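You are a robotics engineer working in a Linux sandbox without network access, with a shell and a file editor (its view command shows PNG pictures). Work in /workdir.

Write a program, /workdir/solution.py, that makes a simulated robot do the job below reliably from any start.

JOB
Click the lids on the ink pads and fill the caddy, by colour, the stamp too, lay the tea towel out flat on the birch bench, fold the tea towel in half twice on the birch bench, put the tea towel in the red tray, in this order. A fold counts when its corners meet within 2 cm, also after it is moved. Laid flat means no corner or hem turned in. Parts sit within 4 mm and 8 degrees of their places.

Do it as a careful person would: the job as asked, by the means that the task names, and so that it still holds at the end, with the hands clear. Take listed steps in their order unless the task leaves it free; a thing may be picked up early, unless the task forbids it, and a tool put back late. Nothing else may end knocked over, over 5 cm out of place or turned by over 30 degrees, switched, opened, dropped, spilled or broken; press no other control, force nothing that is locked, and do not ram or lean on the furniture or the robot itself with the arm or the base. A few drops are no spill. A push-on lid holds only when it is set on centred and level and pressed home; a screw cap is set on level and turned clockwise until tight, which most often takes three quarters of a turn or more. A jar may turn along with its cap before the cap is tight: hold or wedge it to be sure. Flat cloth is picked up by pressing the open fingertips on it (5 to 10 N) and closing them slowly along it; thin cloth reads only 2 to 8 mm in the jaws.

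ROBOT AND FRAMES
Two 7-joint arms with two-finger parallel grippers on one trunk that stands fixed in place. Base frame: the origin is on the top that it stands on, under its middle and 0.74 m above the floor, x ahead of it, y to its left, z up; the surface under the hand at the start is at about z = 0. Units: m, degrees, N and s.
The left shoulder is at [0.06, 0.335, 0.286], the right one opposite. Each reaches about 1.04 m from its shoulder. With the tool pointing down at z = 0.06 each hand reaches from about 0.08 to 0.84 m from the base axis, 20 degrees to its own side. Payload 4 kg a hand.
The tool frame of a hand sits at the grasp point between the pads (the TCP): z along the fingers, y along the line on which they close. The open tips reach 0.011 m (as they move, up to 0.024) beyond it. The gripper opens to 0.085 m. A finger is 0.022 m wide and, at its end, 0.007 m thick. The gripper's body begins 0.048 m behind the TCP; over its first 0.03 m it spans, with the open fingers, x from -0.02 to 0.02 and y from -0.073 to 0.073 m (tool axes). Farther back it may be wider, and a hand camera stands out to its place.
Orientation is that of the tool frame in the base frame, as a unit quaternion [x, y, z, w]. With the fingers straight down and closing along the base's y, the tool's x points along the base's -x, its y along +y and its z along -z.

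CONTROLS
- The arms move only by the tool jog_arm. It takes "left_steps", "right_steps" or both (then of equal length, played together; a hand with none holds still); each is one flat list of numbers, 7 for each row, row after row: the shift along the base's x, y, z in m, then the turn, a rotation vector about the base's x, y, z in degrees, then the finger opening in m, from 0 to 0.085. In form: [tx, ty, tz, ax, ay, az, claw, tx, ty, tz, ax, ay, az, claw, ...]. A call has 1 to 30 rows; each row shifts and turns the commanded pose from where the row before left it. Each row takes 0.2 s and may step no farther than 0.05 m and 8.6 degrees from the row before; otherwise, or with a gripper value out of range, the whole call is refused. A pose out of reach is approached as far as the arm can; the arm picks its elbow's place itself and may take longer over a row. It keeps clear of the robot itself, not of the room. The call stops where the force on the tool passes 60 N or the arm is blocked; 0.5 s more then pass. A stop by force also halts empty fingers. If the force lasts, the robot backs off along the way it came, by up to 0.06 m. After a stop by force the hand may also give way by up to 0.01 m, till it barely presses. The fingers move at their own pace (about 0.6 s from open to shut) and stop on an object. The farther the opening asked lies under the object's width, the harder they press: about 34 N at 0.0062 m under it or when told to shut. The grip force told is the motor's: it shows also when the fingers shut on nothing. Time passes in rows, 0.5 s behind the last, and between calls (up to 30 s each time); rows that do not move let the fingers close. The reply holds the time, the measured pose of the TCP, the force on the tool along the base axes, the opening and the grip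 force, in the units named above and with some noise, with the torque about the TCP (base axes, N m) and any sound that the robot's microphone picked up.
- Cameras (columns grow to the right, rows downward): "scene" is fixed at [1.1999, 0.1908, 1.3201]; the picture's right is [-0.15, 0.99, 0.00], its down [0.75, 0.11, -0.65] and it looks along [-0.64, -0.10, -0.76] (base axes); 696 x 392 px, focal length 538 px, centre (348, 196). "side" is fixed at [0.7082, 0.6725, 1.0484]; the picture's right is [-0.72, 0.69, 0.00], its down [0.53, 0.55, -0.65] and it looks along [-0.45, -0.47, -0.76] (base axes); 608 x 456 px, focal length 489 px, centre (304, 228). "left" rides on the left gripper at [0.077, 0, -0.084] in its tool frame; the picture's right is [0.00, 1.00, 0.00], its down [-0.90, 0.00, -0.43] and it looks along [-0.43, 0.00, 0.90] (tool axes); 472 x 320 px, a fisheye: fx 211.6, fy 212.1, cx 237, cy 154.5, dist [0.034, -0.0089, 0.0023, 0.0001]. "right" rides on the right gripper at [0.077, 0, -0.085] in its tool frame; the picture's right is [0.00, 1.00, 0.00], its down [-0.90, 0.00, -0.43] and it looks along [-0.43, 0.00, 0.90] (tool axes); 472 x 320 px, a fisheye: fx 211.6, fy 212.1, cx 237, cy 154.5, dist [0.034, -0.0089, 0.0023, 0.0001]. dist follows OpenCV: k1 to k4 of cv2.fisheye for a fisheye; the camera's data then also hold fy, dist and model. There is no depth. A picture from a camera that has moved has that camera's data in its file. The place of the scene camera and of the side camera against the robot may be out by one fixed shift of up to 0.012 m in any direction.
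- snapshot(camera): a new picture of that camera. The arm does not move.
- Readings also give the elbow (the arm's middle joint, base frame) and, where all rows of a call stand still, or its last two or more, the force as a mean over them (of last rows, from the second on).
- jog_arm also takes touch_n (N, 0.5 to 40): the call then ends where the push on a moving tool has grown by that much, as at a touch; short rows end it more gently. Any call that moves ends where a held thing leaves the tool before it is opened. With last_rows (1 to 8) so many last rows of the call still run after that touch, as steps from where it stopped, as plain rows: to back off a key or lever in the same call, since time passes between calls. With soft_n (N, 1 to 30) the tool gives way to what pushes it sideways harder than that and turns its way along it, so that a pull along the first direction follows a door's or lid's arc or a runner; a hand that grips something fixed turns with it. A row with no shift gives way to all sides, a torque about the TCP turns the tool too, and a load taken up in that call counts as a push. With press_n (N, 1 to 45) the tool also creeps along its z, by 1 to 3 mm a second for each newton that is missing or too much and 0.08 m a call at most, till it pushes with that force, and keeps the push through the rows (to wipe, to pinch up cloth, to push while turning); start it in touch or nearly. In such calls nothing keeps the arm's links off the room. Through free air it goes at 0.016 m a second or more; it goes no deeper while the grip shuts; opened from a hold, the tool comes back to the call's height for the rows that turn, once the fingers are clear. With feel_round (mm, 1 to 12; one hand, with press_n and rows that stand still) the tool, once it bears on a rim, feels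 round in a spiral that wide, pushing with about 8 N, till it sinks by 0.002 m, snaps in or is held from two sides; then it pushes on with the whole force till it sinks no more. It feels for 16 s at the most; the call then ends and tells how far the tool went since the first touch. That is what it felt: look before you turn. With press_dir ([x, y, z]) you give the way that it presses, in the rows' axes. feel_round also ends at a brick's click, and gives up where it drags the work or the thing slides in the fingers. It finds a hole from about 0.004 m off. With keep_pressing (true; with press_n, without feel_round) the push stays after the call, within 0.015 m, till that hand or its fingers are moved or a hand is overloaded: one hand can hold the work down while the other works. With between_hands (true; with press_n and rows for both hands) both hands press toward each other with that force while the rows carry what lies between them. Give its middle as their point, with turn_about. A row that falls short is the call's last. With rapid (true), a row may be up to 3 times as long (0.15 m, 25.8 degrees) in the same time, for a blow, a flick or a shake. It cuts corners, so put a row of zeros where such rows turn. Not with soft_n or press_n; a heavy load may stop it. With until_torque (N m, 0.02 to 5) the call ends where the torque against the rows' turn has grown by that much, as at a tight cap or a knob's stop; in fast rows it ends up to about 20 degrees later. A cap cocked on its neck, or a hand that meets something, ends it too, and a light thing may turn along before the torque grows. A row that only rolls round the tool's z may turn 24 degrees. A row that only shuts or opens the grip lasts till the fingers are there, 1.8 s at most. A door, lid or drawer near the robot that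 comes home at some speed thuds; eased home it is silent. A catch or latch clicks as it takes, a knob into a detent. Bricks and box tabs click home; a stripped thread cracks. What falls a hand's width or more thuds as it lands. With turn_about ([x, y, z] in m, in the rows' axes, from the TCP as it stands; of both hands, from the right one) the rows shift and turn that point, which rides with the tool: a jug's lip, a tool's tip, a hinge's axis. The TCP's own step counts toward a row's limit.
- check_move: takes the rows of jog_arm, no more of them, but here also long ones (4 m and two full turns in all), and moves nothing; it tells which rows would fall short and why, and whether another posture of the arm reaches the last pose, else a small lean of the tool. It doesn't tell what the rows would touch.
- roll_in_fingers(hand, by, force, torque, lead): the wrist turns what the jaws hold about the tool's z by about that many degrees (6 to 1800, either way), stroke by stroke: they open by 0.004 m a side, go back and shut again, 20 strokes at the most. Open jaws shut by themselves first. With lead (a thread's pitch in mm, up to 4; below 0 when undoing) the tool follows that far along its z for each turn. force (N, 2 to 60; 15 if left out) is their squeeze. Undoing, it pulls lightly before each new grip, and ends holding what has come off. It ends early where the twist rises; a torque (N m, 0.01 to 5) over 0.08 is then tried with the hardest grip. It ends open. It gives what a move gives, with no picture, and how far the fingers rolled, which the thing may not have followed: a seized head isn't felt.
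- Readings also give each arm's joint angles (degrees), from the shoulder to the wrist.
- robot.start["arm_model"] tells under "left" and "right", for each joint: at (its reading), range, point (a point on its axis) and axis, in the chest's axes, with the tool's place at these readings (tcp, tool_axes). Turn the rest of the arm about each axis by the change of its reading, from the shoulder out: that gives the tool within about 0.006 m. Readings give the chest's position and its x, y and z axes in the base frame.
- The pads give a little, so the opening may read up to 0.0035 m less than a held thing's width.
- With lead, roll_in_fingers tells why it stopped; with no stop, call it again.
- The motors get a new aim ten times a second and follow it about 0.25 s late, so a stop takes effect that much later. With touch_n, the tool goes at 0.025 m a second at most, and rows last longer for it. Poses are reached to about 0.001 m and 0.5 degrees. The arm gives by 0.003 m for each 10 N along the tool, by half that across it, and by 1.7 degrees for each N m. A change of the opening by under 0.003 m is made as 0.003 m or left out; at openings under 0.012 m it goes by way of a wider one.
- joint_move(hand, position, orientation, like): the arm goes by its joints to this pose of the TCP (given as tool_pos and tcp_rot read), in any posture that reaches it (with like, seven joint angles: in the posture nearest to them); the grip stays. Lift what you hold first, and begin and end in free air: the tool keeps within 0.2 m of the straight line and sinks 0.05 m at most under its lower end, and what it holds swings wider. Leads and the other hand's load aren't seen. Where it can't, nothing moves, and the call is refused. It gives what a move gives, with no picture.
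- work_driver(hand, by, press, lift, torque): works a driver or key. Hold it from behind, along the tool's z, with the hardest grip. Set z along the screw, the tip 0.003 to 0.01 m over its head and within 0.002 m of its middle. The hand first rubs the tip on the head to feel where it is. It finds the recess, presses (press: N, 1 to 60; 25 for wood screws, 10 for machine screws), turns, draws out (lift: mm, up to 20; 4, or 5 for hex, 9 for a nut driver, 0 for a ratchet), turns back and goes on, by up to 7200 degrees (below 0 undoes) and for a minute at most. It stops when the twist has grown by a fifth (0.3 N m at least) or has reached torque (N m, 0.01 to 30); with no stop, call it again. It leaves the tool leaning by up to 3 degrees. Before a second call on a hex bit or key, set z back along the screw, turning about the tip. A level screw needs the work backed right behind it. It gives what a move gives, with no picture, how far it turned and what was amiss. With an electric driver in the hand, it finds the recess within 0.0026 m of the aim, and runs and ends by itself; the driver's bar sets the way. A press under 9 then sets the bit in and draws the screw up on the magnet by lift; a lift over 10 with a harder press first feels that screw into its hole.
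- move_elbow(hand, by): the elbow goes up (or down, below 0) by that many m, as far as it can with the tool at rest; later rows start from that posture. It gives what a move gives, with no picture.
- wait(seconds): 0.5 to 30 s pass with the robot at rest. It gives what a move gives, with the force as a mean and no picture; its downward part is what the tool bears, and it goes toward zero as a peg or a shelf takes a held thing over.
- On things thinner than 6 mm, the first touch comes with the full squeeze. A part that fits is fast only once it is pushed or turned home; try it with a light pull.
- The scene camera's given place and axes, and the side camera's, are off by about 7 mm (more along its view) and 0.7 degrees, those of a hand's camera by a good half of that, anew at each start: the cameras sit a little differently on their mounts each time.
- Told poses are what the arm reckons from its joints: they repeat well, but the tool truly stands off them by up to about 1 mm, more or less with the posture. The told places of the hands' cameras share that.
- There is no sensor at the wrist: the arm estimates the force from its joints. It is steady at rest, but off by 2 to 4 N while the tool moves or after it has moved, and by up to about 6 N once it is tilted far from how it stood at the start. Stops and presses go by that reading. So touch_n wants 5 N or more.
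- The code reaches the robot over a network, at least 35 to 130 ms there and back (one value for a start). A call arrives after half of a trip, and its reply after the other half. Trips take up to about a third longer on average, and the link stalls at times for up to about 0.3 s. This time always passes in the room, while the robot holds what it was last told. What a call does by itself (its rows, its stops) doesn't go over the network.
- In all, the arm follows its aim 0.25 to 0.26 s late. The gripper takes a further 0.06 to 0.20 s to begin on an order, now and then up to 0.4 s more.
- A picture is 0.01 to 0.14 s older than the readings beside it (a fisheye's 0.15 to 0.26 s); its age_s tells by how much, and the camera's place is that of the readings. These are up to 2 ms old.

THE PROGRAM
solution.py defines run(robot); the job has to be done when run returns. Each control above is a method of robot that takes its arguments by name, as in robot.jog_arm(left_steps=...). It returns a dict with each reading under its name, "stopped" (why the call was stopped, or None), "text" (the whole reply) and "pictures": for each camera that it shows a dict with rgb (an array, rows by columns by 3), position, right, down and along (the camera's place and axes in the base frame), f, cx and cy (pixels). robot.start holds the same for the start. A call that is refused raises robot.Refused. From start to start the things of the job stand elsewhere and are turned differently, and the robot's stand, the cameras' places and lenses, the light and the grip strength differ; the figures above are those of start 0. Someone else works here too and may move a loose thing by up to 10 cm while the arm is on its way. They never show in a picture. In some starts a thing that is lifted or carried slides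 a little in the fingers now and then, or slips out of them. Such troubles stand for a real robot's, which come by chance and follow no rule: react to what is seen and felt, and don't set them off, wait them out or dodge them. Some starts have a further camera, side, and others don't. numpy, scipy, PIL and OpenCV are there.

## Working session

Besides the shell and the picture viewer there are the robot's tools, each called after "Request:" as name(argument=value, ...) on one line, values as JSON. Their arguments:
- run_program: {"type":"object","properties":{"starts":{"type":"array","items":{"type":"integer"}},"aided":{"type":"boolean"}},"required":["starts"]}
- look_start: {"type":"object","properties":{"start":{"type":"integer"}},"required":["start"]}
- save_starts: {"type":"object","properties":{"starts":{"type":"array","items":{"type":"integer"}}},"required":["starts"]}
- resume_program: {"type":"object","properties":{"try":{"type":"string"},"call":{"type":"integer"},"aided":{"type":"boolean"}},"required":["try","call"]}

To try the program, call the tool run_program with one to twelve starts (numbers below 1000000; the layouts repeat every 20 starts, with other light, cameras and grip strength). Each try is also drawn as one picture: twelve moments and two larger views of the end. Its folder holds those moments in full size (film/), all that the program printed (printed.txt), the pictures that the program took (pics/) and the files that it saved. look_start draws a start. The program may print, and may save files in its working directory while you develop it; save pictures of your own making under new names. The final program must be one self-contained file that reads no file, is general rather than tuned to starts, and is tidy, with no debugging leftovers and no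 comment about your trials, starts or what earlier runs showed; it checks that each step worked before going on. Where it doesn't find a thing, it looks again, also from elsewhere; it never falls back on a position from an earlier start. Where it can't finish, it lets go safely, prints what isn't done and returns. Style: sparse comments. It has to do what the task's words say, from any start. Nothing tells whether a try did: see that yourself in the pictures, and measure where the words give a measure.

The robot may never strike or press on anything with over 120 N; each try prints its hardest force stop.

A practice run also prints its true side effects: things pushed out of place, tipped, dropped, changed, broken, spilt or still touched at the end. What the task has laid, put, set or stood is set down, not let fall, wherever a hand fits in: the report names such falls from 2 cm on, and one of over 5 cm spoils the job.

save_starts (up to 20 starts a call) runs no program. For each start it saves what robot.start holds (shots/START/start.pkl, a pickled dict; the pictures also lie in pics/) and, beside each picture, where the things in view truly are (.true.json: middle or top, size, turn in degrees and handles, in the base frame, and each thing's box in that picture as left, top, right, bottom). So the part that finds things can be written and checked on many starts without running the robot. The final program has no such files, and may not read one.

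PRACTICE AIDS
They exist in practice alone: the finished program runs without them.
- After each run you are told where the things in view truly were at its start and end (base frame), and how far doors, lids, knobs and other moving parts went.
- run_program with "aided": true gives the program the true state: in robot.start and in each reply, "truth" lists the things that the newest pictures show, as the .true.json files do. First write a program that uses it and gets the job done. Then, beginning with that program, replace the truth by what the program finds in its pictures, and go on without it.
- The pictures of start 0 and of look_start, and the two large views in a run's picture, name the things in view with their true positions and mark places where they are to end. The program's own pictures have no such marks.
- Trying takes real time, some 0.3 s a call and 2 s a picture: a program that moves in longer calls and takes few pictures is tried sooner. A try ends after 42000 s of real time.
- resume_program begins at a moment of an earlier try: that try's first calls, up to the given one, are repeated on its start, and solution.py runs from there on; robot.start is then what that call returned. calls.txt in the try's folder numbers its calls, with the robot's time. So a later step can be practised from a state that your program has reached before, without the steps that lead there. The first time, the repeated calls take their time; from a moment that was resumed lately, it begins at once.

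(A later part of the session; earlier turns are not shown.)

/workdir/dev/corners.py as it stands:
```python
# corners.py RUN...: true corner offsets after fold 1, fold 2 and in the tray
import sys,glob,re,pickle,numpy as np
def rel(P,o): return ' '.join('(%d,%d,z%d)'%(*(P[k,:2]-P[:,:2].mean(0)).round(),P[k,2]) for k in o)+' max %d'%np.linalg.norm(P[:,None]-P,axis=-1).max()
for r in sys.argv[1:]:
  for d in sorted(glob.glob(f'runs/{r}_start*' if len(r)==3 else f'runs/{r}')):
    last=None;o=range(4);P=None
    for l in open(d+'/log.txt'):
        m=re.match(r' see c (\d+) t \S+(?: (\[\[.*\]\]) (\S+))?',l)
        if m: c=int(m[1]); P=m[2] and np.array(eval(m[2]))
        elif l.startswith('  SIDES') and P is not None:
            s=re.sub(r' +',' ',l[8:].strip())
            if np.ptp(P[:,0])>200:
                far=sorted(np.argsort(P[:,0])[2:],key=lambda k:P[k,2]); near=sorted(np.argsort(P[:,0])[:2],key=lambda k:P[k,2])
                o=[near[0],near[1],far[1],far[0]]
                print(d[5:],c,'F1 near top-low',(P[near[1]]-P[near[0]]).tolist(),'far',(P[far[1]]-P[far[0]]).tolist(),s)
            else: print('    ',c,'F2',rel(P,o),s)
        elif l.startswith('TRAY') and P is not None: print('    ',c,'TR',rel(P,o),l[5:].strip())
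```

Request:
run_program(starts=[40,41,42,43,44,45,46,47,48,49], aided=true)

```text
start 40: the program ran to its end; ended at 1022 s after 512 calls; force stops 0; side effects: none; picture: runs/060_start40/film.png
truly, at the start (base frame, m): round ink pad middle [0.352, -0.387, 0.02], turned 90.0 degrees; round ink pad middle [0.413, -0.222, 0.02], turned -4.0 degrees; round ink pad middle [0.511, -0.285, 0.02], turned -11.0 degrees; round ink pad middle [0.349, -0.221, 0.02], turned -155.0 degrees; star stamp middle [0.41, -0.331, 0.031], turned 76.0 degrees; ink pad lid middle [0.472, -0.229, 0.014], turned 96.0 degrees; ink pad lid middle [0.418, -0.428, 0.014], turned -73.0 degrees; ink pad lid middle [0.352, -0.315, 0.014], turned -90.0 degrees; ink pad lid middle [0.523, -0.5, 0.008], turned -140.0 degrees; tea towel middle [0.275, 0.039, 0.023], its own corners [[0.381, 0.094, 0.001], [0.293, 0.033, 0.001], [0.182, 0.112, 0.001], [0.245, 0.072, 0.019]], 17% lying open; birch bench top [0.165, 0.03, 0.0], turned 90.0 degrees; towel tray top [0.301, 0.362, 0.004], turned 81.0 degrees; ink board middle [0.36, -0.315, 0.003], turned 90.0 degrees; ink caddy middle [0.258, -0.315, 0.013], turned 90.0 degrees; red tray middle [0.301, 0.362, 0.018], turned 81.0 degrees
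truly, at the end (base frame, m): round ink pad middle [0.287, -0.348, 0.026], turned 100.0 degrees; round ink pad middle [0.286, -0.282, 0.026], turned 25.0 degrees; round ink pad middle [0.231, -0.381, 0.026], turned 39.0 degrees; round ink pad middle [0.232, -0.248, 0.026], turned -165.0 degrees; star stamp middle [0.232, -0.314, 0.037], turned 75.0 degrees; ink pad lid middle [0.287, -0.348, 0.04], turned 105.0 degrees; ink pad lid middle [0.286, -0.282, 0.04], turned 9.0 degrees; ink pad lid middle [0.231, -0.381, 0.04], turned -57.0 degrees; ink pad lid middle [0.232, -0.248, 0.04], turned -151.0 degrees; tea towel middle [0.3, 0.372, 0.008], its own corners [[0.416, 0.433, 0.012], [0.408, 0.439, 0.011], [0.415, 0.439, 0.005], [0.414, 0.438, 0.007]], 26% lying open; birch bench top [0.165, 0.03, 0.0], turned 90.0 degrees; towel tray top [0.301, 0.362, 0.004], turned 81.0 degrees; red tray middle [0.301, 0.362, 0.018], turned 81.0 degrees; yellow t-shirt middle [0.209, -0.57, 0.032], its own corners (two of the hem, then the upper outer ends) [[0.205, -0.491, 0.001], [0.213, -0.563, 0.001], [0.111, -0.619, 0.001], [0.286, -0.515, 0.001]], the middle of its top edge [0.187, -0.654, 0.005], 20% lying open; ink board middle [0.36, -0.315, 0.003], turned 90.0 degrees; ink caddy middle [0.259, -0.315, 0.013], turned 90.0 degrees

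start 41: the program ran to its end; ended at 878 s after 461 calls; force stops 0; side effects: none; picture: runs/060_start41/film.png
truly, at the start (base frame, m): round ink pad middle [0.352, -0.387, 0.02], turned 90.0 degrees; round ink pad middle [0.418, -0.243, 0.02], turned 90.0 degrees; round ink pad middle [0.477, -0.273, 0.02], turned -159.0 degrees; round ink pad middle [0.36, -0.199, 0.019], turned -11.0 degrees; star stamp middle [0.418, -0.315, 0.031], turned 90.0 degrees; ink pad lid middle [0.478, -0.195, 0.012], turned -179.0 degrees; ink pad lid middle [0.419, -0.434, 0.012], turned 88.0 degrees; ink pad lid middle [0.352, -0.315, 0.014], turned -90.0 degrees; ink pad lid middle [0.504, -0.419, 0.014], turned -65.0 degrees; tea towel middle [0.296, 0.057, 0.016], its own corners [[0.386, 0.12, 0.001], [0.315, 0.056, 0.001], [0.2, 0.095, 0.002], [0.343, -0.049, 0.001]], 24% lying open; birch bench top [0.165, 0.03, 0.0], turned 90.0 degrees; towel tray top [0.386, 0.328, 0.004], turned 87.0 degrees; red tray middle [0.386, 0.328, 0.018], turned 87.0 degrees; ink board middle [0.36, -0.315, 0.003], turned 90.0 degrees; ink caddy middle [0.258, -0.315, 0.013], turned 90.0 degrees
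truly, at the end (base frame, m): round ink pad middle [0.287, -0.349, 0.026], turned 100.0 degrees; round ink pad middle [0.287, -0.283, 0.026], turned 120.0 degrees; round ink pad middle [0.232, -0.382, 0.026], turned -88.0 degrees; round ink pad middle [0.233, -0.249, 0.026], turned 38.0 degrees; star stamp middle [0.232, -0.316, 0.037], turned 90.0 degrees; ink pad lid middle [0.287, -0.349, 0.04], turned -115.0 degrees; ink pad lid middle [0.287, -0.283, 0.04], turned 177.0 degrees; ink pad lid middle [0.232, -0.382, 0.04], turned -30.0 degrees; ink pad lid middle [0.233, -0.249, 0.04], turned -15.0 degrees; tea towel middle [0.389, 0.332, 0.008], its own corners [[0.5, 0.397, 0.01], [0.504, 0.395, 0.007], [0.505, 0.397, 0.006], [0.501, 0.399, 0.005]], 26% lying open; birch bench top [0.165, 0.03, 0.0], turned 90.0 degrees; towel tray top [0.386, 0.328, 0.004], turned 87.0 degrees; red tray middle [0.386, 0.328, 0.018], turned 87.0 degrees; yellow t-shirt middle [0.209, -0.57, 0.032], its own corners (two of the hem, then the upper outer ends) [[0.205, -0.491, 0.001], [0.213, -0.563, 0.001], [0.111, -0.619, 0.001], [0.286, -0.515, 0.001]], the middle of its top edge [0.187, -0.654, 0.005], 20% lying open; ink board middle [0.36, -0.315, 0.003], turned 90.0 degrees; ink caddy middle [0.259, -0.315, 0.013], turned 90.0 degrees

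start 42: the program ran to its end; ended at 1602 s after 755 calls; force stops 0; side effects: none; picture: runs/060_start42/film.png
truly, at the start (base frame, m): round ink pad middle [0.352, -0.387, 0.02], turned 90.0 degrees; round ink pad middle [0.399, -0.259, 0.02], turned 166.0 degrees; round ink pad middle [0.519, -0.329, 0.02], turned -109.0 degrees; round ink pad middle [0.352, -0.194, 0.018], turned -69.0 degrees; star stamp middle [0.418, -0.315, 0.031], turned 90.0 degrees; ink pad lid middle [0.484, -0.243, 0.014], turned -90.0 degrees; ink pad lid middle [0.418, -0.387, 0.014], turned -90.0 degrees; ink pad lid middle [0.352, -0.315, 0.014], turned -90.0 degrees; ink pad lid middle [0.501, -0.42, 0.014], turned -147.0 degrees; tea towel middle [0.257, -0.015, 0.017], its own corners [[0.37, 0.035, 0.001], [0.279, -0.015, 0.001], [0.189, 0.037, 0.001], [0.214, -0.103, 0.001]], 22% lying open; birch bench top [0.165, 0.03, 0.0], turned 90.0 degrees; towel tray top [0.37, 0.361, 0.004], turned 100.0 degrees; red tray middle [0.37, 0.361, 0.018], turned 100.0 degrees; ink board middle [0.36, -0.315, 0.003], turned 90.0 degrees; ink caddy middle [0.258, -0.315, 0.013], turned 90.0 degrees
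truly, at the end (base frame, m): round ink pad middle [0.232, -0.249, 0.026], turned 80.0 degrees; round ink pad middle [0.286, -0.282, 0.026], turned -165.0 degrees; round ink pad middle [0.231, -0.381, 0.026], turned -49.0 degrees; round ink pad middle [0.35, -0.239, 0.02], turned 12.0 degrees; star stamp middle [0.232, -0.314, 0.037], turned 90.0 degrees; ink pad lid middle [0.232, -0.249, 0.04], turned -101.0 degrees; ink pad lid middle [0.286, -0.282, 0.04], turned -61.0 degrees; ink pad lid middle [0.231, -0.381, 0.04], turned -21.0 degrees; ink pad lid middle [0.498, -0.396, 0.014], turned 115.0 degrees; tea towel middle [0.257, -0.015, 0.017], its own corners [[0.37, 0.035, 0.001], [0.279, -0.015, 0.001], [0.189, 0.037, 0.001], [0.214, -0.103, 0.001]], 22% lying open; birch bench top [0.165, 0.03, 0.0], turned 90.0 degrees; towel tray top [0.37, 0.361, 0.004], turned 100.0 degrees; ink board middle [0.361, -0.315, 0.003], turned 90.0 degrees; ink caddy middle [0.259, -0.315, 0.013], turned 90.0 degrees; red tray middle [0.37, 0.361, 0.018], turned 100.0 degrees; yellow t-shirt middle [0.209, -0.57, 0.032], its own corners (two of the hem, then the upper outer ends) [[0.205, -0.491, 0.001], [0.213, -0.563, 0.001], [0.111, -0.619, 0.001], [0.286, -0.515, 0.001]], the middle of its top edge [0.187, -0.654, 0.005], 20% lying open

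start 43: the program ran to its end; ended at 795 s after 411 calls; force stops 0; side effects: none; picture: runs/060_start43/film.png
truly, at the start (base frame, m): round ink pad middle [0.361, -0.41, 0.02], turned 54.0 degrees; round ink pad middle [0.418, -0.243, 0.02], turned 90.0 degrees; round ink pad middle [0.484, -0.315, 0.02], turned 90.0 degrees; round ink pad middle [0.352, -0.243, 0.02], turned 90.0 degrees; star stamp middle [0.418, -0.315, 0.031], turned 90.0 degrees; ink pad lid middle [0.484, -0.243, 0.014], turned -90.0 degrees; ink pad lid middle [0.43, -0.414, 0.014], turned -100.0 degrees; ink pad lid middle [0.352, -0.315, 0.014], turned -90.0 degrees; ink pad lid middle [0.535, -0.378, 0.012], turned 59.0 degrees; tea towel middle [0.304, 0.066, 0.019], its own corners [[0.422, 0.098, 0.001], [0.322, 0.076, 0.003], [0.207, 0.156, 0.001], [0.288, -0.022, 0.026]], 18% lying open; birch bench top [0.165, 0.03, 0.0], turned 90.0 degrees; towel tray top [0.342, 0.373, 0.004], turned 104.0 degrees; red tray middle [0.342, 0.373, 0.018], turned 104.0 degrees; ink board middle [0.36, -0.315, 0.003], turned 90.0 degrees; ink caddy middle [0.258, -0.315, 0.013], turned 90.0 degrees
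truly, at the end (base frame, m): round ink pad middle [0.286, -0.349, 0.026], turned 64.0 degrees; round ink pad middle [0.286, -0.283, 0.026], turned 119.0 degrees; round ink pad middle [0.233, -0.381, 0.026], turned 160.0 degrees; round ink pad middle [0.233, -0.249, 0.026], turned 70.0 degrees; star stamp middle [0.231, -0.315, 0.037], turned 90.0 degrees; ink pad lid middle [0.286, -0.349, 0.04], turned -81.0 degrees; ink pad lid middle [0.286, -0.283, 0.04], turned -71.0 degrees; ink pad lid middle [0.233, -0.381, 0.04], turned -31.0 degrees; ink pad lid middle [0.233, -0.249, 0.04], turned 36.0 degrees; tea towel middle [0.341, 0.377, 0.008], its own corners [[0.436, 0.47, 0.005], [0.436, 0.463, 0.013], [0.436, 0.463, 0.014], [0.43, 0.464, 0.025]], 26% lying open; birch bench top [0.165, 0.03, 0.0], turned 90.0 degrees; towel tray top [0.342, 0.373, 0.004], turned 104.0 degrees; red tray middle [0.342, 0.373, 0.018], turned 104.0 degrees; yellow t-shirt middle [0.209, -0.57, 0.032], its own corners (two of the hem, then the upper outer ends) [[0.205, -0.491, 0.001], [0.213, -0.563, 0.001], [0.111, -0.619, 0.001], [0.286, -0.515, 0.001]], the middle of its top edge [0.187, -0.654, 0.005], 20% lying open; ink board middle [0.36, -0.315, 0.003], turned 90.0 degrees; ink caddy middle [0.259, -0.315, 0.013], turned 90.0 degrees

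start 44: the program ran to its end; ended at 502 s after 330 calls; force stops 0; side effects: none; picture: runs/060_start44/film.png
truly, at the start (base frame, m): round ink pad middle [0.352, -0.437, 0.02], turned 90.0 degrees; round ink pad middle [0.418, -0.293, 0.02], turned 90.0 degrees; round ink pad middle [0.506, -0.357, 0.02], turned 63.0 degrees; round ink pad middle [0.352, -0.293, 0.02], turned 90.0 degrees; star stamp middle [0.418, -0.365, 0.031], turned 90.0 degrees; ink pad lid middle [0.47, -0.268, 0.014], turned 2.0 degrees; ink pad lid middle [0.418, -0.437, 0.014], turned -90.0 degrees; ink pad lid middle [0.352, -0.365, 0.014], turned -90.0 degrees; ink pad lid middle [0.474, -0.474, 0.014], turned 11.0 degrees; tea towel middle [0.389, 0.022, 0.02], its own corners [[0.504, 0.072, 0.001], [0.406, 0.023, 0.001], [0.284, 0.092, 0.001], [0.412, -0.066, 0.001]], 20% lying open; birch bench top [0.165, -0.02, 0.0], turned 90.0 degrees; towel tray top [0.37, 0.279, 0.004], turned 85.0 degrees; ink board middle [0.36, -0.365, 0.003], turned 90.0 degrees; ink caddy middle [0.258, -0.365, 0.013], turned 90.0 degrees; red tray middle [0.37, 0.279, 0.018], turned 85.0 degrees
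truly, at the end (base frame, m): round ink pad middle [0.285, -0.398, 0.026], turned 91.0 degrees; round ink pad middle [0.454, -0.191, 0.018], turned 65.0 degrees; round ink pad middle [0.231, -0.431, 0.026], turned -77.0 degrees; round ink pad middle [0.233, -0.3, 0.026], turned 81.0 degrees; star stamp middle [0.376, -0.372, 0.022], turned 109.0 degrees; ink pad lid middle [0.285, -0.398, 0.04], turned -17.0 degrees; ink pad lid middle [0.442, -0.185, 0.018], turned -115.0 degrees; ink pad lid middle [0.231, -0.431, 0.04], turned 119.0 degrees; ink pad lid middle [0.233, -0.3, 0.04], turned 74.0 degrees; tea towel middle [0.389, 0.022, 0.02], its own corners [[0.504, 0.072, 0.001], [0.406, 0.023, 0.001], [0.284, 0.092, 0.001], [0.412, -0.066, 0.001]], 20% lying open; birch bench top [0.165, -0.02, 0.0], turned 90.0 degrees; towel tray top [0.37, 0.279, 0.004], turned 85.0 degrees; ink board middle [0.36, -0.365, 0.003], turned 90.0 degrees; red tray middle [0.37, 0.279, 0.018], turned 85.0 degrees; ink caddy middle [0.258, -0.365, 0.013], turned 90.0 degrees; yellow t-shirt middle [0.209, -0.62, 0.032], its own corners (two of the hem, then the upper outer ends) [[0.205, -0.541, 0.001], [0.213, -0.613, 0.001], [0.111, -0.669, 0.001], [0.286, -0.565, 0.001]], the middle of its top edge [0.187, -0.704, 0.005], 20% lying open

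start 45: the program ran to its end; ended at 1299 s after 646 calls; force stops 0; side effects: none; picture: runs/060_start45/film.png
truly, at the start (base frame, m): round ink pad middle [0.353, -0.397, 0.02], turned -10.0 degrees; round ink pad middle [0.406, -0.208, 0.02], turned -21.0 degrees; round ink pad middle [0.514, -0.316, 0.02], turned 16.0 degrees; round ink pad middle [0.352, -0.243, 0.02], turned 90.0 degrees; star stamp middle [0.418, -0.315, 0.031], turned 90.0 degrees; ink pad lid middle [0.486, -0.201, 0.013], turned -2.0 degrees; ink pad lid middle [0.42, -0.405, 0.014], turned 95.0 degrees; ink pad lid middle [0.352, -0.315, 0.014], turned -90.0 degrees; ink pad lid middle [0.504, -0.378, 0.014], turned -47.0 degrees; tea towel middle [0.323, 0.068, 0.019], its own corners [[0.445, 0.093, 0.001], [0.35, 0.058, 0.002], [0.253, 0.14, 0.001], [0.273, 0.005, 0.024]], 21% lying open; birch bench top [0.165, 0.03, 0.0], turned 90.0 degrees; towel tray top [0.329, 0.324, 0.004], turned 85.0 degrees; red tray middle [0.329, 0.324, 0.018], turned 85.0 degrees; ink board middle [0.36, -0.315, 0.003], turned 90.0 degrees; ink caddy middle [0.258, -0.315, 0.013], turned 90.0 degrees
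truly, at the end (base frame, m): round ink pad middle [0.287, -0.349, 0.026], turned -1.0 degrees; round ink pad middle [0.288, -0.283, 0.026], turned 69.0 degrees; round ink pad middle [0.233, -0.38, 0.026], turned 73.0 degrees; round ink pad middle [0.234, -0.249, 0.026], turned 78.0 degrees; star stamp middle [0.233, -0.315, 0.037], turned 90.0 degrees; ink pad lid middle [0.287, -0.349, 0.04], turned 77.0 degrees; ink pad lid middle [0.288, -0.283, 0.04], turned 124.0 degrees; ink pad lid middle [0.233, -0.38, 0.04], turned -71.0 degrees; ink pad lid middle [0.234, -0.249, 0.04], turned -29.0 degrees; tea towel middle [0.332, 0.336, 0.008], its own corners [[0.44, 0.41, 0.012], [0.438, 0.41, 0.01], [0.444, 0.401, 0.007], [0.441, 0.41, 0.005]], 26% lying open; birch bench top [0.165, 0.03, 0.0], turned 90.0 degrees; towel tray top [0.329, 0.324, 0.004], turned 85.0 degrees; red tray middle [0.329, 0.324, 0.018], turned 85.0 degrees; yellow t-shirt middle [0.209, -0.57, 0.032], its own corners (two of the hem, then the upper outer ends) [[0.205, -0.491, 0.001], [0.213, -0.563, 0.001], [0.111, -0.619, 0.001], [0.286, -0.515, 0.001]], the middle of its top edge [0.187, -0.654, 0.005], 20% lying open; ink board middle [0.36, -0.315, 0.003], turned 90.0 degrees; ink caddy middle [0.26, -0.315, 0.013], turned 89.0 degrees

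start 46: the program ran to its end; ended at 968 s after 474 calls; force stops 0; side effects: none; picture: runs/060_start46/film.png
truly, at the start (base frame, m): round ink pad middle [0.355, -0.403, 0.02], turned 30.0 degrees; round ink pad middle [0.418, -0.243, 0.02], turned 90.0 degrees; round ink pad middle [0.484, -0.315, 0.02], turned 90.0 degrees; round ink pad middle [0.352, -0.243, 0.02], turned 90.0 degrees; star stamp middle [0.418, -0.315, 0.031], turned 90.0 degrees; ink pad lid middle [0.492, -0.217, 0.014], turned -25.0 degrees; ink pad lid middle [0.443, -0.365, 0.014], turned -2.0 degrees; ink pad lid middle [0.352, -0.315, 0.014], turned -90.0 degrees; ink pad lid middle [0.496, -0.39, 0.014], turned -11.0 degrees; tea towel middle [0.269, 0.031, 0.022], its own corners [[0.386, 0.082, 0.001], [0.308, 0.024, 0.001], [0.192, 0.101, 0.001], [0.295, -0.058, 0.001]], 21% lying open; birch bench top [0.165, 0.03, 0.0], turned 90.0 degrees; towel tray top [0.298, 0.336, 0.004], turned 108.0 degrees; ink board middle [0.36, -0.315, 0.003], turned 90.0 degrees; red tray middle [0.298, 0.336, 0.018], turned 108.0 degrees; ink caddy middle [0.258, -0.315, 0.013], turned 90.0 degrees
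truly, at the end (base frame, m): round ink pad middle [0.287, -0.348, 0.026], turned 40.0 degrees; round ink pad middle [0.286, -0.282, 0.026], turned 120.0 degrees; round ink pad middle [0.232, -0.381, 0.026], turned 159.0 degrees; round ink pad middle [0.233, -0.249, 0.026], turned 71.0 degrees; star stamp middle [0.232, -0.315, 0.037], turned 91.0 degrees; ink pad lid middle [0.287, -0.348, 0.04], turned -15.0 degrees; ink pad lid middle [0.286, -0.282, 0.04], turned 38.0 degrees; ink pad lid middle [0.232, -0.381, 0.04], turned 39.0 degrees; ink pad lid middle [0.233, -0.249, 0.04], turned -20.0 degrees; tea towel middle [0.295, 0.344, 0.008], its own corners [[0.379, 0.445, 0.008], [0.37, 0.445, 0.009], [0.377, 0.444, 0.005], [0.382, 0.442, 0.007]], 26% lying open; birch bench top [0.165, 0.03, 0.0], turned 90.0 degrees; towel tray top [0.298, 0.336, 0.004], turned 108.0 degrees; red tray middle [0.298, 0.336, 0.018], turned 108.0 degrees; yellow t-shirt middle [0.209, -0.57, 0.032], its own corners (two of the hem, then the upper outer ends) [[0.205, -0.491, 0.001], [0.213, -0.563, 0.001], [0.111, -0.619, 0.001], [0.286, -0.515, 0.001]], the middle of its top edge [0.187, -0.654, 0.005], 20% lying open; ink board middle [0.36, -0.315, 0.003], turned 90.0 degrees; ink caddy middle [0.259, -0.315, 0.013], turned 90.0 degrees

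start 47: the program ran to its end; ended at 902 s after 471 calls; force stops 0; side effects: none; picture: runs/060_start47/film.png
truly, at the start (base frame, m): round ink pad middle [0.352, -0.387, 0.02], turned 90.0 degrees; round ink pad middle [0.409, -0.227, 0.02], turned 104.0 degrees; round ink pad middle [0.504, -0.31, 0.02], turned -57.0 degrees; round ink pad middle [0.352, -0.243, 0.02], turned 90.0 degrees; star stamp middle [0.418, -0.315, 0.031], turned 90.0 degrees; ink pad lid middle [0.503, -0.251, 0.014], turned -81.0 degrees; ink pad lid middle [0.404, -0.417, 0.014], turned 92.0 degrees; ink pad lid middle [0.353, -0.332, 0.014], turned -111.0 degrees; ink pad lid middle [0.477, -0.433, 0.012], turned 82.0 degrees; tea towel middle [0.311, 0.089, 0.021], its own corners [[0.429, 0.139, 0.001], [0.354, 0.088, 0.001], [0.241, 0.156, 0.001], [0.249, 0.117, 0.033]], 18% lying open; birch bench top [0.165, 0.03, 0.0], turned 90.0 degrees; towel tray top [0.368, 0.417, 0.004], turned 77.0 degrees; ink board middle [0.36, -0.315, 0.003], turned 90.0 degrees; ink caddy middle [0.258, -0.315, 0.013], turned 90.0 degrees; red tray middle [0.368, 0.417, 0.018], turned 77.0 degrees
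truly, at the end (base frame, m): round ink pad middle [0.285, -0.349, 0.026], turned 99.0 degrees; round ink pad middle [0.287, -0.282, 0.026], turned 134.0 degrees; round ink pad middle [0.232, -0.381, 0.026], turned 13.0 degrees; round ink pad middle [0.232, -0.249, 0.026], turned 90.0 degrees; star stamp middle [0.232, -0.315, 0.037], turned 90.0 degrees; ink pad lid middle [0.285, -0.349, 0.04], turned -83.0 degrees; ink pad lid middle [0.287, -0.282, 0.04], turned 147.0 degrees; ink pad lid middle [0.232, -0.381, 0.04], turned -120.0 degrees; ink pad lid middle [0.232, -0.249, 0.04], turned 153.0 degrees; tea towel middle [0.369, 0.428, 0.008], its own corners [[0.484, 0.489, 0.005], [0.485, 0.483, 0.006], [0.486, 0.484, 0.015], [0.485, 0.492, 0.015]], 27% lying open; birch bench top [0.165, 0.03, 0.0], turned 90.0 degrees; towel tray top [0.368, 0.417, 0.004], turned 77.0 degrees; red tray middle [0.368, 0.417, 0.018], turned 77.0 degrees; yellow t-shirt middle [0.209, -0.57, 0.032], its own corners (two of the hem, then the upper outer ends) [[0.205, -0.491, 0.001], [0.213, -0.563, 0.001], [0.111, -0.619, 0.001], [0.286, -0.515, 0.001]], the middle of its top edge [0.187, -0.654, 0.005], 20% lying open; ink board middle [0.36, -0.315, 0.003], turned 90.0 degrees; ink caddy middle [0.259, -0.315, 0.013], turned 90.0 degrees

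start 48: the program ran to its end; ended at 1959 s after 925 calls; force stops 1, the hardest at 63 N; side effects: none; picture: runs/060_start48/film.png
truly, at the start (base frame, m): round ink pad middle [0.352, -0.387, 0.02], turned 90.0 degrees; round ink pad middle [0.418, -0.243, 0.02], turned 90.0 degrees; round ink pad middle [0.484, -0.315, 0.02], turned 90.0 degrees; round ink pad middle [0.352, -0.243, 0.02], turned 90.0 degrees; star stamp middle [0.418, -0.315, 0.031], turned 90.0 degrees; ink pad lid middle [0.521, -0.213, 0.012], turned -126.0 degrees; ink pad lid middle [0.418, -0.387, 0.014], turned -90.0 degrees; ink pad lid middle [0.352, -0.315, 0.014], turned -90.0 degrees; ink pad lid middle [0.484, -0.387, 0.014], turned -90.0 degrees; tea towel middle [0.256, 0.039, 0.021], its own corners [[0.373, 0.061, 0.001], [0.275, 0.025, 0.001], [0.2, 0.102, 0.001], [0.19, -0.017, 0.001]], 18% lying open; birch bench top [0.165, 0.03, 0.0], turned 90.0 degrees; towel tray top [0.378, 0.36, 0.004], turned 102.0 degrees; red tray middle [0.378, 0.36, 0.018], turned 102.0 degrees; ink board middle [0.36, -0.315, 0.003], turned 90.0 degrees; ink caddy middle [0.258, -0.315, 0.013], turned 90.0 degrees
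truly, at the end (base frame, m): round ink pad middle [0.286, -0.349, 0.026], turned 100.0 degrees; round ink pad middle [0.286, -0.282, 0.026], turned 120.0 degrees; round ink pad middle [0.231, -0.381, 0.026], turned 159.0 degrees; round ink pad middle [0.232, -0.249, 0.026], turned 66.0 degrees; star stamp middle [0.232, -0.315, 0.037], turned 90.0 degrees; ink pad lid middle [0.286, -0.349, 0.04], turned -147.0 degrees; ink pad lid middle [0.286, -0.282, 0.04], turned -60.0 degrees; ink pad lid middle [0.231, -0.381, 0.04], turned -31.0 degrees; ink pad lid middle [0.232, -0.249, 0.04], turned -110.0 degrees; tea towel middle [0.38, 0.366, 0.008], its own corners [[0.477, 0.455, 0.009], [0.462, 0.454, 0.026], [0.472, 0.46, 0.005], [0.472, 0.458, 0.007]], 26% lying open; birch bench top [0.165, 0.03, 0.0], turned 90.0 degrees; towel tray top [0.378, 0.36, 0.004], turned 102.0 degrees; red tray middle [0.378, 0.36, 0.018], turned 102.0 degrees; yellow t-shirt middle [0.209, -0.57, 0.032], its own corners (two of the hem, then the upper outer ends) [[0.205, -0.491, 0.001], [0.213, -0.563, 0.001], [0.111, -0.619, 0.001], [0.286, -0.515, 0.001]], the middle of its top edge [0.187, -0.654, 0.005], 20% lying open; ink board middle [0.361, -0.315, 0.003], turned 90.0 degrees; ink caddy middle [0.258, -0.315, 0.013], turned 90.0 degrees

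start 49: the program ran to its end; ended at 871 s after 461 calls; force stops 0; side effects: none; picture: runs/060_start49/film.png
truly, at the start (base frame, m): round ink pad middle [0.351, -0.434, 0.018], turned -99.0 degrees; round ink pad middle [0.409, -0.207, 0.02], turned 125.0 degrees; round ink pad middle [0.497, -0.33, 0.02], turned -44.0 degrees; round ink pad middle [0.352, -0.243, 0.02], turned 90.0 degrees; star stamp middle [0.437, -0.316, 0.031], turned 12.0 degrees; ink pad lid middle [0.484, -0.243, 0.014], turned -90.0 degrees; ink pad lid middle [0.418, -0.387, 0.014], turned -90.0 degrees; ink pad lid middle [0.352, -0.315, 0.014], turned -90.0 degrees; ink pad lid middle [0.514, -0.432, 0.012], turned 158.0 degrees; tea towel middle [0.293, 0.083, 0.021], its own corners [[0.392, 0.14, 0.001], [0.311, 0.081, 0.001], [0.208, 0.134, 0.001], [0.307, 0.036, 0.001]], 18% lying open; birch bench top [0.165, 0.03, 0.0], turned 90.0 degrees; towel tray top [0.378, 0.4, 0.004], turned 94.0 degrees; ink board middle [0.36, -0.315, 0.003], turned 90.0 degrees; ink caddy middle [0.258, -0.315, 0.013], turned 90.0 degrees; red tray middle [0.378, 0.4, 0.018], turned 94.0 degrees
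truly, at the end (base frame, m): round ink pad middle [0.281, -0.349, 0.026], turned -34.0 degrees; round ink pad middle [0.284, -0.284, 0.026], turned -151.0 degrees; round ink pad middle [0.225, -0.379, 0.026], turned 26.0 degrees; round ink pad middle [0.231, -0.249, 0.026], turned 70.0 degrees; star stamp middle [0.229, -0.313, 0.037], turned 12.0 degrees; ink pad lid middle [0.281, -0.349, 0.04], turned -84.0 degrees; ink pad lid middle [0.284, -0.284, 0.04], turned -66.0 degrees; ink pad lid middle [0.225, -0.379, 0.04], turned -30.0 degrees; ink pad lid middle [0.231, -0.249, 0.04], turned -151.0 degrees; tea towel middle [0.378, 0.404, 0.008], its own corners [[0.481, 0.489, 0.006], [0.482, 0.487, 0.007], [0.48, 0.485, 0.01], [0.474, 0.488, 0.013]], 26% lying open; birch bench top [0.165, 0.03, 0.0], turned 90.0 degrees; towel tray top [0.378, 0.4, 0.004], turned 94.0 degrees; red tray middle [0.378, 0.4, 0.018], turned 94.0 degrees; yellow t-shirt middle [0.209, -0.57, 0.032], its own corners (two of the hem, then the upper outer ends) [[0.205, -0.491, 0.001], [0.213, -0.563, 0.001], [0.111, -0.619, 0.001], [0.286, -0.515, 0.001]], the middle of its top edge [0.187, -0.654, 0.005], 20% lying open; ink board middle [0.36, -0.315, 0.003], turned 90.0 degrees; ink caddy middle [0.256, -0.316, 0.013], turned 87.0 degrees
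```

```bash
cd /workdir; python3 dev/s.py 060 | cut -c1-1800; python3 dev/corners.py 060 | cut -c1-150
```

```text
== 060_start40 INK c260 rt516|st.470|st.453|st.451|st.438|st.443|st.445|st.502|st.291|c410[431 432 334 323] 2.2 0.967 (T 0.96 z12)|g2.1/2.1|g2.1/1.5|c439[432 428 330 329] 4.0 0.991 (T 0.98 z7)|RISE 1 (T 1)|c458[440 433 162 168] 3.1 0.502 (T 9)|g3.2w/2.9|g2.9w/2.5|LOW 165 1|c480[217 219 169 168] 3.9 0.256 (T 10)|g6.5w/4.4|g4.7w/4.0|c501 TRAY 1.692 5.104 3.506 0.253 0.019 (T 10)|INK c511 rt2914|PRINT The caddy is filled and T lies folded in the tray.
== 060_start41 INK c254 rt501|st.478|st.526|st.289|c331[435 410 337 321] 3.0 0.906 (T 0.9 z15)|g1.7/1.7|g1.7/1.7|c360[443 429 337 311] 10.0 0.968 (T 0.95 z7)|g1.7/1.7|g1.7/1.7|c387[431 435 329 336] 4.9 1.001 (T 0.99 z7)|RISE 3 (T 1)|c405[437 440 163 163] 2.2 0.504 (T 8)|g2.4/2.4|g2.4/2.4|LOW 167 3|c430[219 221 166 168] 2.2 0.26 (T 6)|g4.1/4.1|g4.1/4.1|c451 TRAY 4.621 7.861 2.928 0.26 0.017 (T 6)|INK c460 rt2064|PRINT The caddy is filled and T lies folded in the tray.
== 060_start42 !163 stopped in row 5 (right hand): the held thing left the tool; the comma|*: the orange pad is not where it was.|*: the orange lid did not go over its pad.|*: the orange lid did not go over its pad.|*: the orange lid did not go over its pad.|*: the orange lid did not go over its pad.|*: the orange lid did not go over its pad.|*: the orange lid did not go over its pad.|*: the orange lid did not go over its pad.|*: the orange lid did not go over its pad.|*: the orange lid did not go over its pad.|*: the orange lid did not go over its pad.|*: the orange lid did not go over its pad.|*: the orange lid did not go over its pad.|INK c754 rt1965|PRINT Not done: the caddy is not filled and T is not spread, folded or in the tr
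== 060_start43 INK c211 rt413|st.392|st.440|st.488|st.281|c300[437 406 329 308] 3.2 0.908 (T 0.9 z1)|g2.0/2.0w|g2.0/2.0w|c329[437 433 335 335] 3.4 1.009 (T 1.0 z10)|RISE 4 (T 5)|c347[437 442 161 163] 4.2 0.501 (T 9)|g4.3w/2.8|g2.4/2.4|LOW 160 4|LOW 164 3|c374[220 220 164 168] 2.4 0.256 (T 16)|g6.4w/4.3|g4.1/4.1|!393 left OOR: row 1|c394 TRAY 3.479 7.426 1.599 0.256 0.014 (T 21)|INK c410 rt2152|PRINT The caddy is filled and T lies folded in the tray.
== 060_start44 !192 stopped in row 7 (right hand): the held thing left the tool; the comma|*: the blue capped slipped out of the fingers.|!209 stopped in row 10 (right hand): the held thing left the tool; the comm|*: the plain stamp slipped out of the fingers.|*: the blue lid is not where it was.|INK c329 rt571|PRINT Not done: the caddy is not filled and T is not spread, folded or in the tr
== 060_start45 !78 stopped in row 4 (right hand): the held thing left the tool; the comma|*: the red lid slipped out of the fingers.|!254 stopped in row 4 (right hand): it sank and bears again, or is held fro|INK c277 rt570|st.409|st.391|st.417|st.475|st.495|st.295|c398[431 379 338 321] 2.4 0.928 (T 0.92 z6)|g1.9/1.6|g1.9/1.6|c427[429 433 334 333] 2.1 1.002 (T 1.0 z5)|RISE 6 (T 5)|**: T is not in the fingers.|st.453|st.485|st.483|st.526|st.315|c545[429 415 329 331] 2.9 0.955 (T 0.95 z14)|g1.9/1.6|g1.9/1.6|c576[430 431 336 336] 2.4 0.999 (T 0.99 z7)|RISE 3 (T 1)|c593[434 432 165 160] 1.1 0.499 (T 12)|g4.0w/3.5w|g2.9w/3.2w|LOW 167 6|c616[220 224 172 168] 5.6 0.264 (T 13)|g4.8/5.1w|g4.0/4.5w|c635 TRAY 1.408 7.311 2.854 0.252 0.015 (T 11)|INK c645 rt3801|PRINT The caddy is filled and T lies folded in the tray.
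== 060_start46 INK c199 rt413|st.493|st.431|st.453|st.410|st.491|st.261|c320[434 437 330 297] 5.6 0.956 (T 0.95 z7)|g2.0/1.6|g2.0/1.6|c350[434 418 338 332] 8.2 0.995 (T 1.0 z11)|g2.0/2.4|g2.0/2.4|c377[404 408 334 333] 3.9 0.933 (T 0.92 z12)|g2.0/2.0|g2.0/2.0|c405[431 434 332 334] 2.9 1.009 (T 1.0 z6)|RISE 3 (T 1)|c423[439 441 163 166] 5.0 0.505 (T 6)|g2.8/2.8|g2.4/2.8|LOW 165 5|c444[217 222 171 170] 4.7 0.26 (T 9)|g4.4/4.4|g4.0/4.0|c464 TRAY 2.015 6.170 4.308 0.255 0.013 (T 12)|INK c473 rt2657|PRINT The caddy is filled and T lies folded in the tray.
== 060_start47 !187 stopped in row 4 (right hand): it sank and bears again, or is held fro|INK c252 rt507|st.475|st.476|st.485|st.425|st.524|st.299|c370[428 424 336 325] 5.1 0.961 (T 0.96 z14)|g1.5/1.5|g1.5/1.5|c400[433 427 333 332] 3.8 0.995 (T 0.99 z1)|RISE 1 (T 1)|c419[437 443 162 165] 1.3 0.502 (T 18)|g2.4/2.8|g2.4/2.4|LOW 163 3|c440[221 221 169 169] 1.9 0.261 (T 14)|g4.1/4.1|g4.1/4.1|c461 TRAY 4.094 6.472 3.533 0.258 0.013 (T 12)|INK c470 rt2460|PRINT The caddy is filled and T lies folded in the tray.
== 060_start48 INK c224 rt453|st.371|st.436|st.459|st.432|st.512|st.245|c342[433 433 249 279] 3.6 0.769 (T 0.76 z11)|**: a long hem of T is turned in.|st.518|st.290|c402[430 425 321 318] 3.5 0.957 (T 0.95 z11)|g1.9/1.6|g1.6/1.6|c432[435 434 333 336] 8.7 1.007 (T 1.0 z5)|g1.9/1.9|g1.6/1.9|c459[435 434 336 334] 3.3 1.015 (T 1.0 z10)|RISE 8 (T 10)|c477[437 442 165 167] 3.9 0.509 (T 10)|g3.2w/3.5w|g2.9w/3.2w|LOW 165 5|c499[216 221 173 170] 5.2 0.263 (T 16)|g4.0/4.0|g4.0/3.5|**: a layer of T has slipped out of the fingers.|*: T's lowest tip does not show.|*: T's lowest tip does not show.|*: a hand did not get to its place.|*: a hand did not get to its place.|!590 stopped in row 4 (right hand): the force on the tool passed its limit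 |*: T's lowest tip does not show.|*: T's lowest tip does not show.|st.242|st.455|st.469|!704 left OOR: row 4 (row 4: the arm would meet the other arm; short by 0.0|**: T's next corner is not in the fingers.|!706 right OOR: row 1 (row 1: the arm would meet the other arm; short by 0.|!707 right OOR: row 2 (row 2: the arm would meet the other arm; short by 0.|st.453|st.448|st.398|st.398|st.487|st.283|c829[434 415 291 332] 6.8 0.942 (T 0.96 z1)|g1.9w/2.4|g1.9w/2.4|c859[435 434 331 335] 5.3 1.0 (T 0.99 z14)|RISE 10 (T 14)|c877[438 441 162 165] 7.3 0.505 (T 20)|g2.4/2.9|g2.4/2.4|LOW 163 5|c897[220 219 170 169] 5.8 0.262 (T 20)|g6.1w/4.0|g4.0/4.0|c915 TRAY 6.604 6.335 4.908 0.258 0.018 (T 24)|INK c924 rt7339|PRINT The caddy is filled and T lies folded in the tray.
== 060_start49 *: the green capped slid in the fingers.|INK c283 rt589|st.46|st.523|st.302|c359[434 418 334 322] 3.6 0.962 (T 0.96 z8)|g2.4w/1.8|g2.1w/1.8|c388[437 428 332 329] 2.7 0.992 (T 0.99 z5)|RISE 1 (T 1)|c406[441 434 159 165] 2.6 0.502 (T 6)|g2.4/2.4|g2.4/2.4|LOW 164 0|c431[218 214 166 168] 2.7 0.254 (T 10)|!432 left OOR: row 10 (row 10: joint 1, 7 at its end (1 is at the shoulder)|g4.6/5.3w|g3.8/4.9w|c451 TRAY 2.342 6.48 1.624 0.256 0.023 (T 10)|INK c460 rt1941|PRINT The caddy is filled and T lies folded in the tray.
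060_start40 458 F1 near top-low [-5, 1, 6] far [7, -6, 1] [ 6.6 0.2 -4.8 0.9] 3.1 1.004
     480 F2 (-2,0,z3) (1,0,z1) (5,-3,z9) (-3,4,z7) max 10 [0.6 2.9 1.8 1.2] 3.9 1.023
     501 TR (1,1,z7) (2,2,z5) (3,-4,z12) (-5,2,z11) max 10 [1.6925 5.1045] 3.5069 0.2533 0.0194
060_start41 405 F1 near top-low [4, 6, 4] far [1, 2, 1] [ 4.3 6.5 -4.1 -4.3] 2.2 1.009
     430 F2 (0,-1,z2) (-2,2,z1) (0,0,z5) (2,-2,z3) max 6 [ 2.1 4.2 -1.1 1. ] 2.2 1.038
     451 TR (2,0,z6) (-2,2,z5) (-2,0,z10) (2,-2,z7) max 6 [4.6215 7.8614] 2.9281 0.26 0.0175
060_start43 347 F1 near top-low [0, 1, 8] far [-2, 8, 5] [ 4.3 9.1 -5.9 -4.3] 4.2 1.002
     374 F2 (-1,-4,z7) (-2,2,z1) (0,4,z17) (2,-2,z9) max 16 [ 3.6 4. -3.4 0.6] 2.4 1.025
     394 TR (2,-2,z13) (2,5,z5) (-4,-1,z25) (2,-2,z14) max 21 [3.4796 7.4266] 1.5995 0.2569 0.0146
060_start45 593 F1 near top-low [5, -9, 7] far [2, 4, 2] [ 0.5 -1.4 -1.7 -7. ] 1.1 0.999
     616 F2 (2,-7,z1) (-6,0,z1) (4,5,z7) (0,2,z5) max 13 [3.7 7.1 4.9 1.3] 5.6 1.056
     635 TR (3,-7,z7) (0,2,z5) (-1,2,z12) (-3,2,z10) max 11 [1.4089 7.3114] 2.8542 0.2524 0.0155
060_start46 423 F1 near top-low [0, 5, 4] far [2, -4, 0] [ 5.7 8. -3.9 -1.3] 5.0 1.011
     444 F2 (1,-6,z3) (-2,2,z1) (3,0,z3) (-2,4,z3) max 9 [0.5 5.2 4. 2.9] 4.7 1.041
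     464 TR (5,-2,z7) (0,0,z5) (2,1,z8) (-7,1,z9) max 12 [2.0159 6.1701] 4.3086 0.2551 0.0137
060_start47 419 F1 near top-low [-3, 6, 3] far [1, -18, 5] [ 4.4 9.5 -5.2 -2.3] 1.3 1.004
     440 F2 (-2,-6,z3) (-2,2,z1) (4,-4,z10) (2,7,z9) max 14 [4.2 4.9 1.5 1.8] 1.9 1.046
     461 TR (0,-4,z6) (-1,2,z5) (1,-3,z15) (0,5,z15) max 12 [4.0943 6.472 ] 3.5334 0.2589 0.0138
060_start48 477 F1 near top-low [1, 5, 4] far [-3, 3, 10] [ 4.2 9.4 -2.1 0.4] 3.9 1.018
     499 F2 (3,-7,z2) (0,3,z1) (-3,3,z14) (0,1,z5) max 16 [-0.4 4. 5.7 3.1] 5.2 1.053
060_start48 877 F1 near top-low [-3, 2, 5] far [-12, 8, 14] [ 4.7 8.4 -5.2 -1.6] 7.3 1.011
     897 F2 (-2,0,z3) (0,2,z1) (-4,2,z21) (8,-4,z5) max 20 [3.6 2.6 2.5 2.3] 5.8 1.047
     915 TR (1,1,z7) (1,3,z5) (-9,-3,z26) (6,-2,z9) max 24 [6.604  6.3358] 4.908 0.258 0.0187
060_start49 406 F1 near top-low [-4, 5, 2] far [-4, 5, 1] [ 8.1 0.7 -7.8 -1.6] 2.6 1.005
     431 F2 (-3,-2,z3) (0,2,z1) (-1,2,z10) (4,-4,z8) max 10 [ 1.3 -2.9 -1.1 1.1] 2.7 1.017
     451 TR (3,0,z7) (2,2,z6) (-5,1,z13) (1,-2,z10) max 10 [2.3422 6.48  ] 1.6243 0.256 0.0237
```

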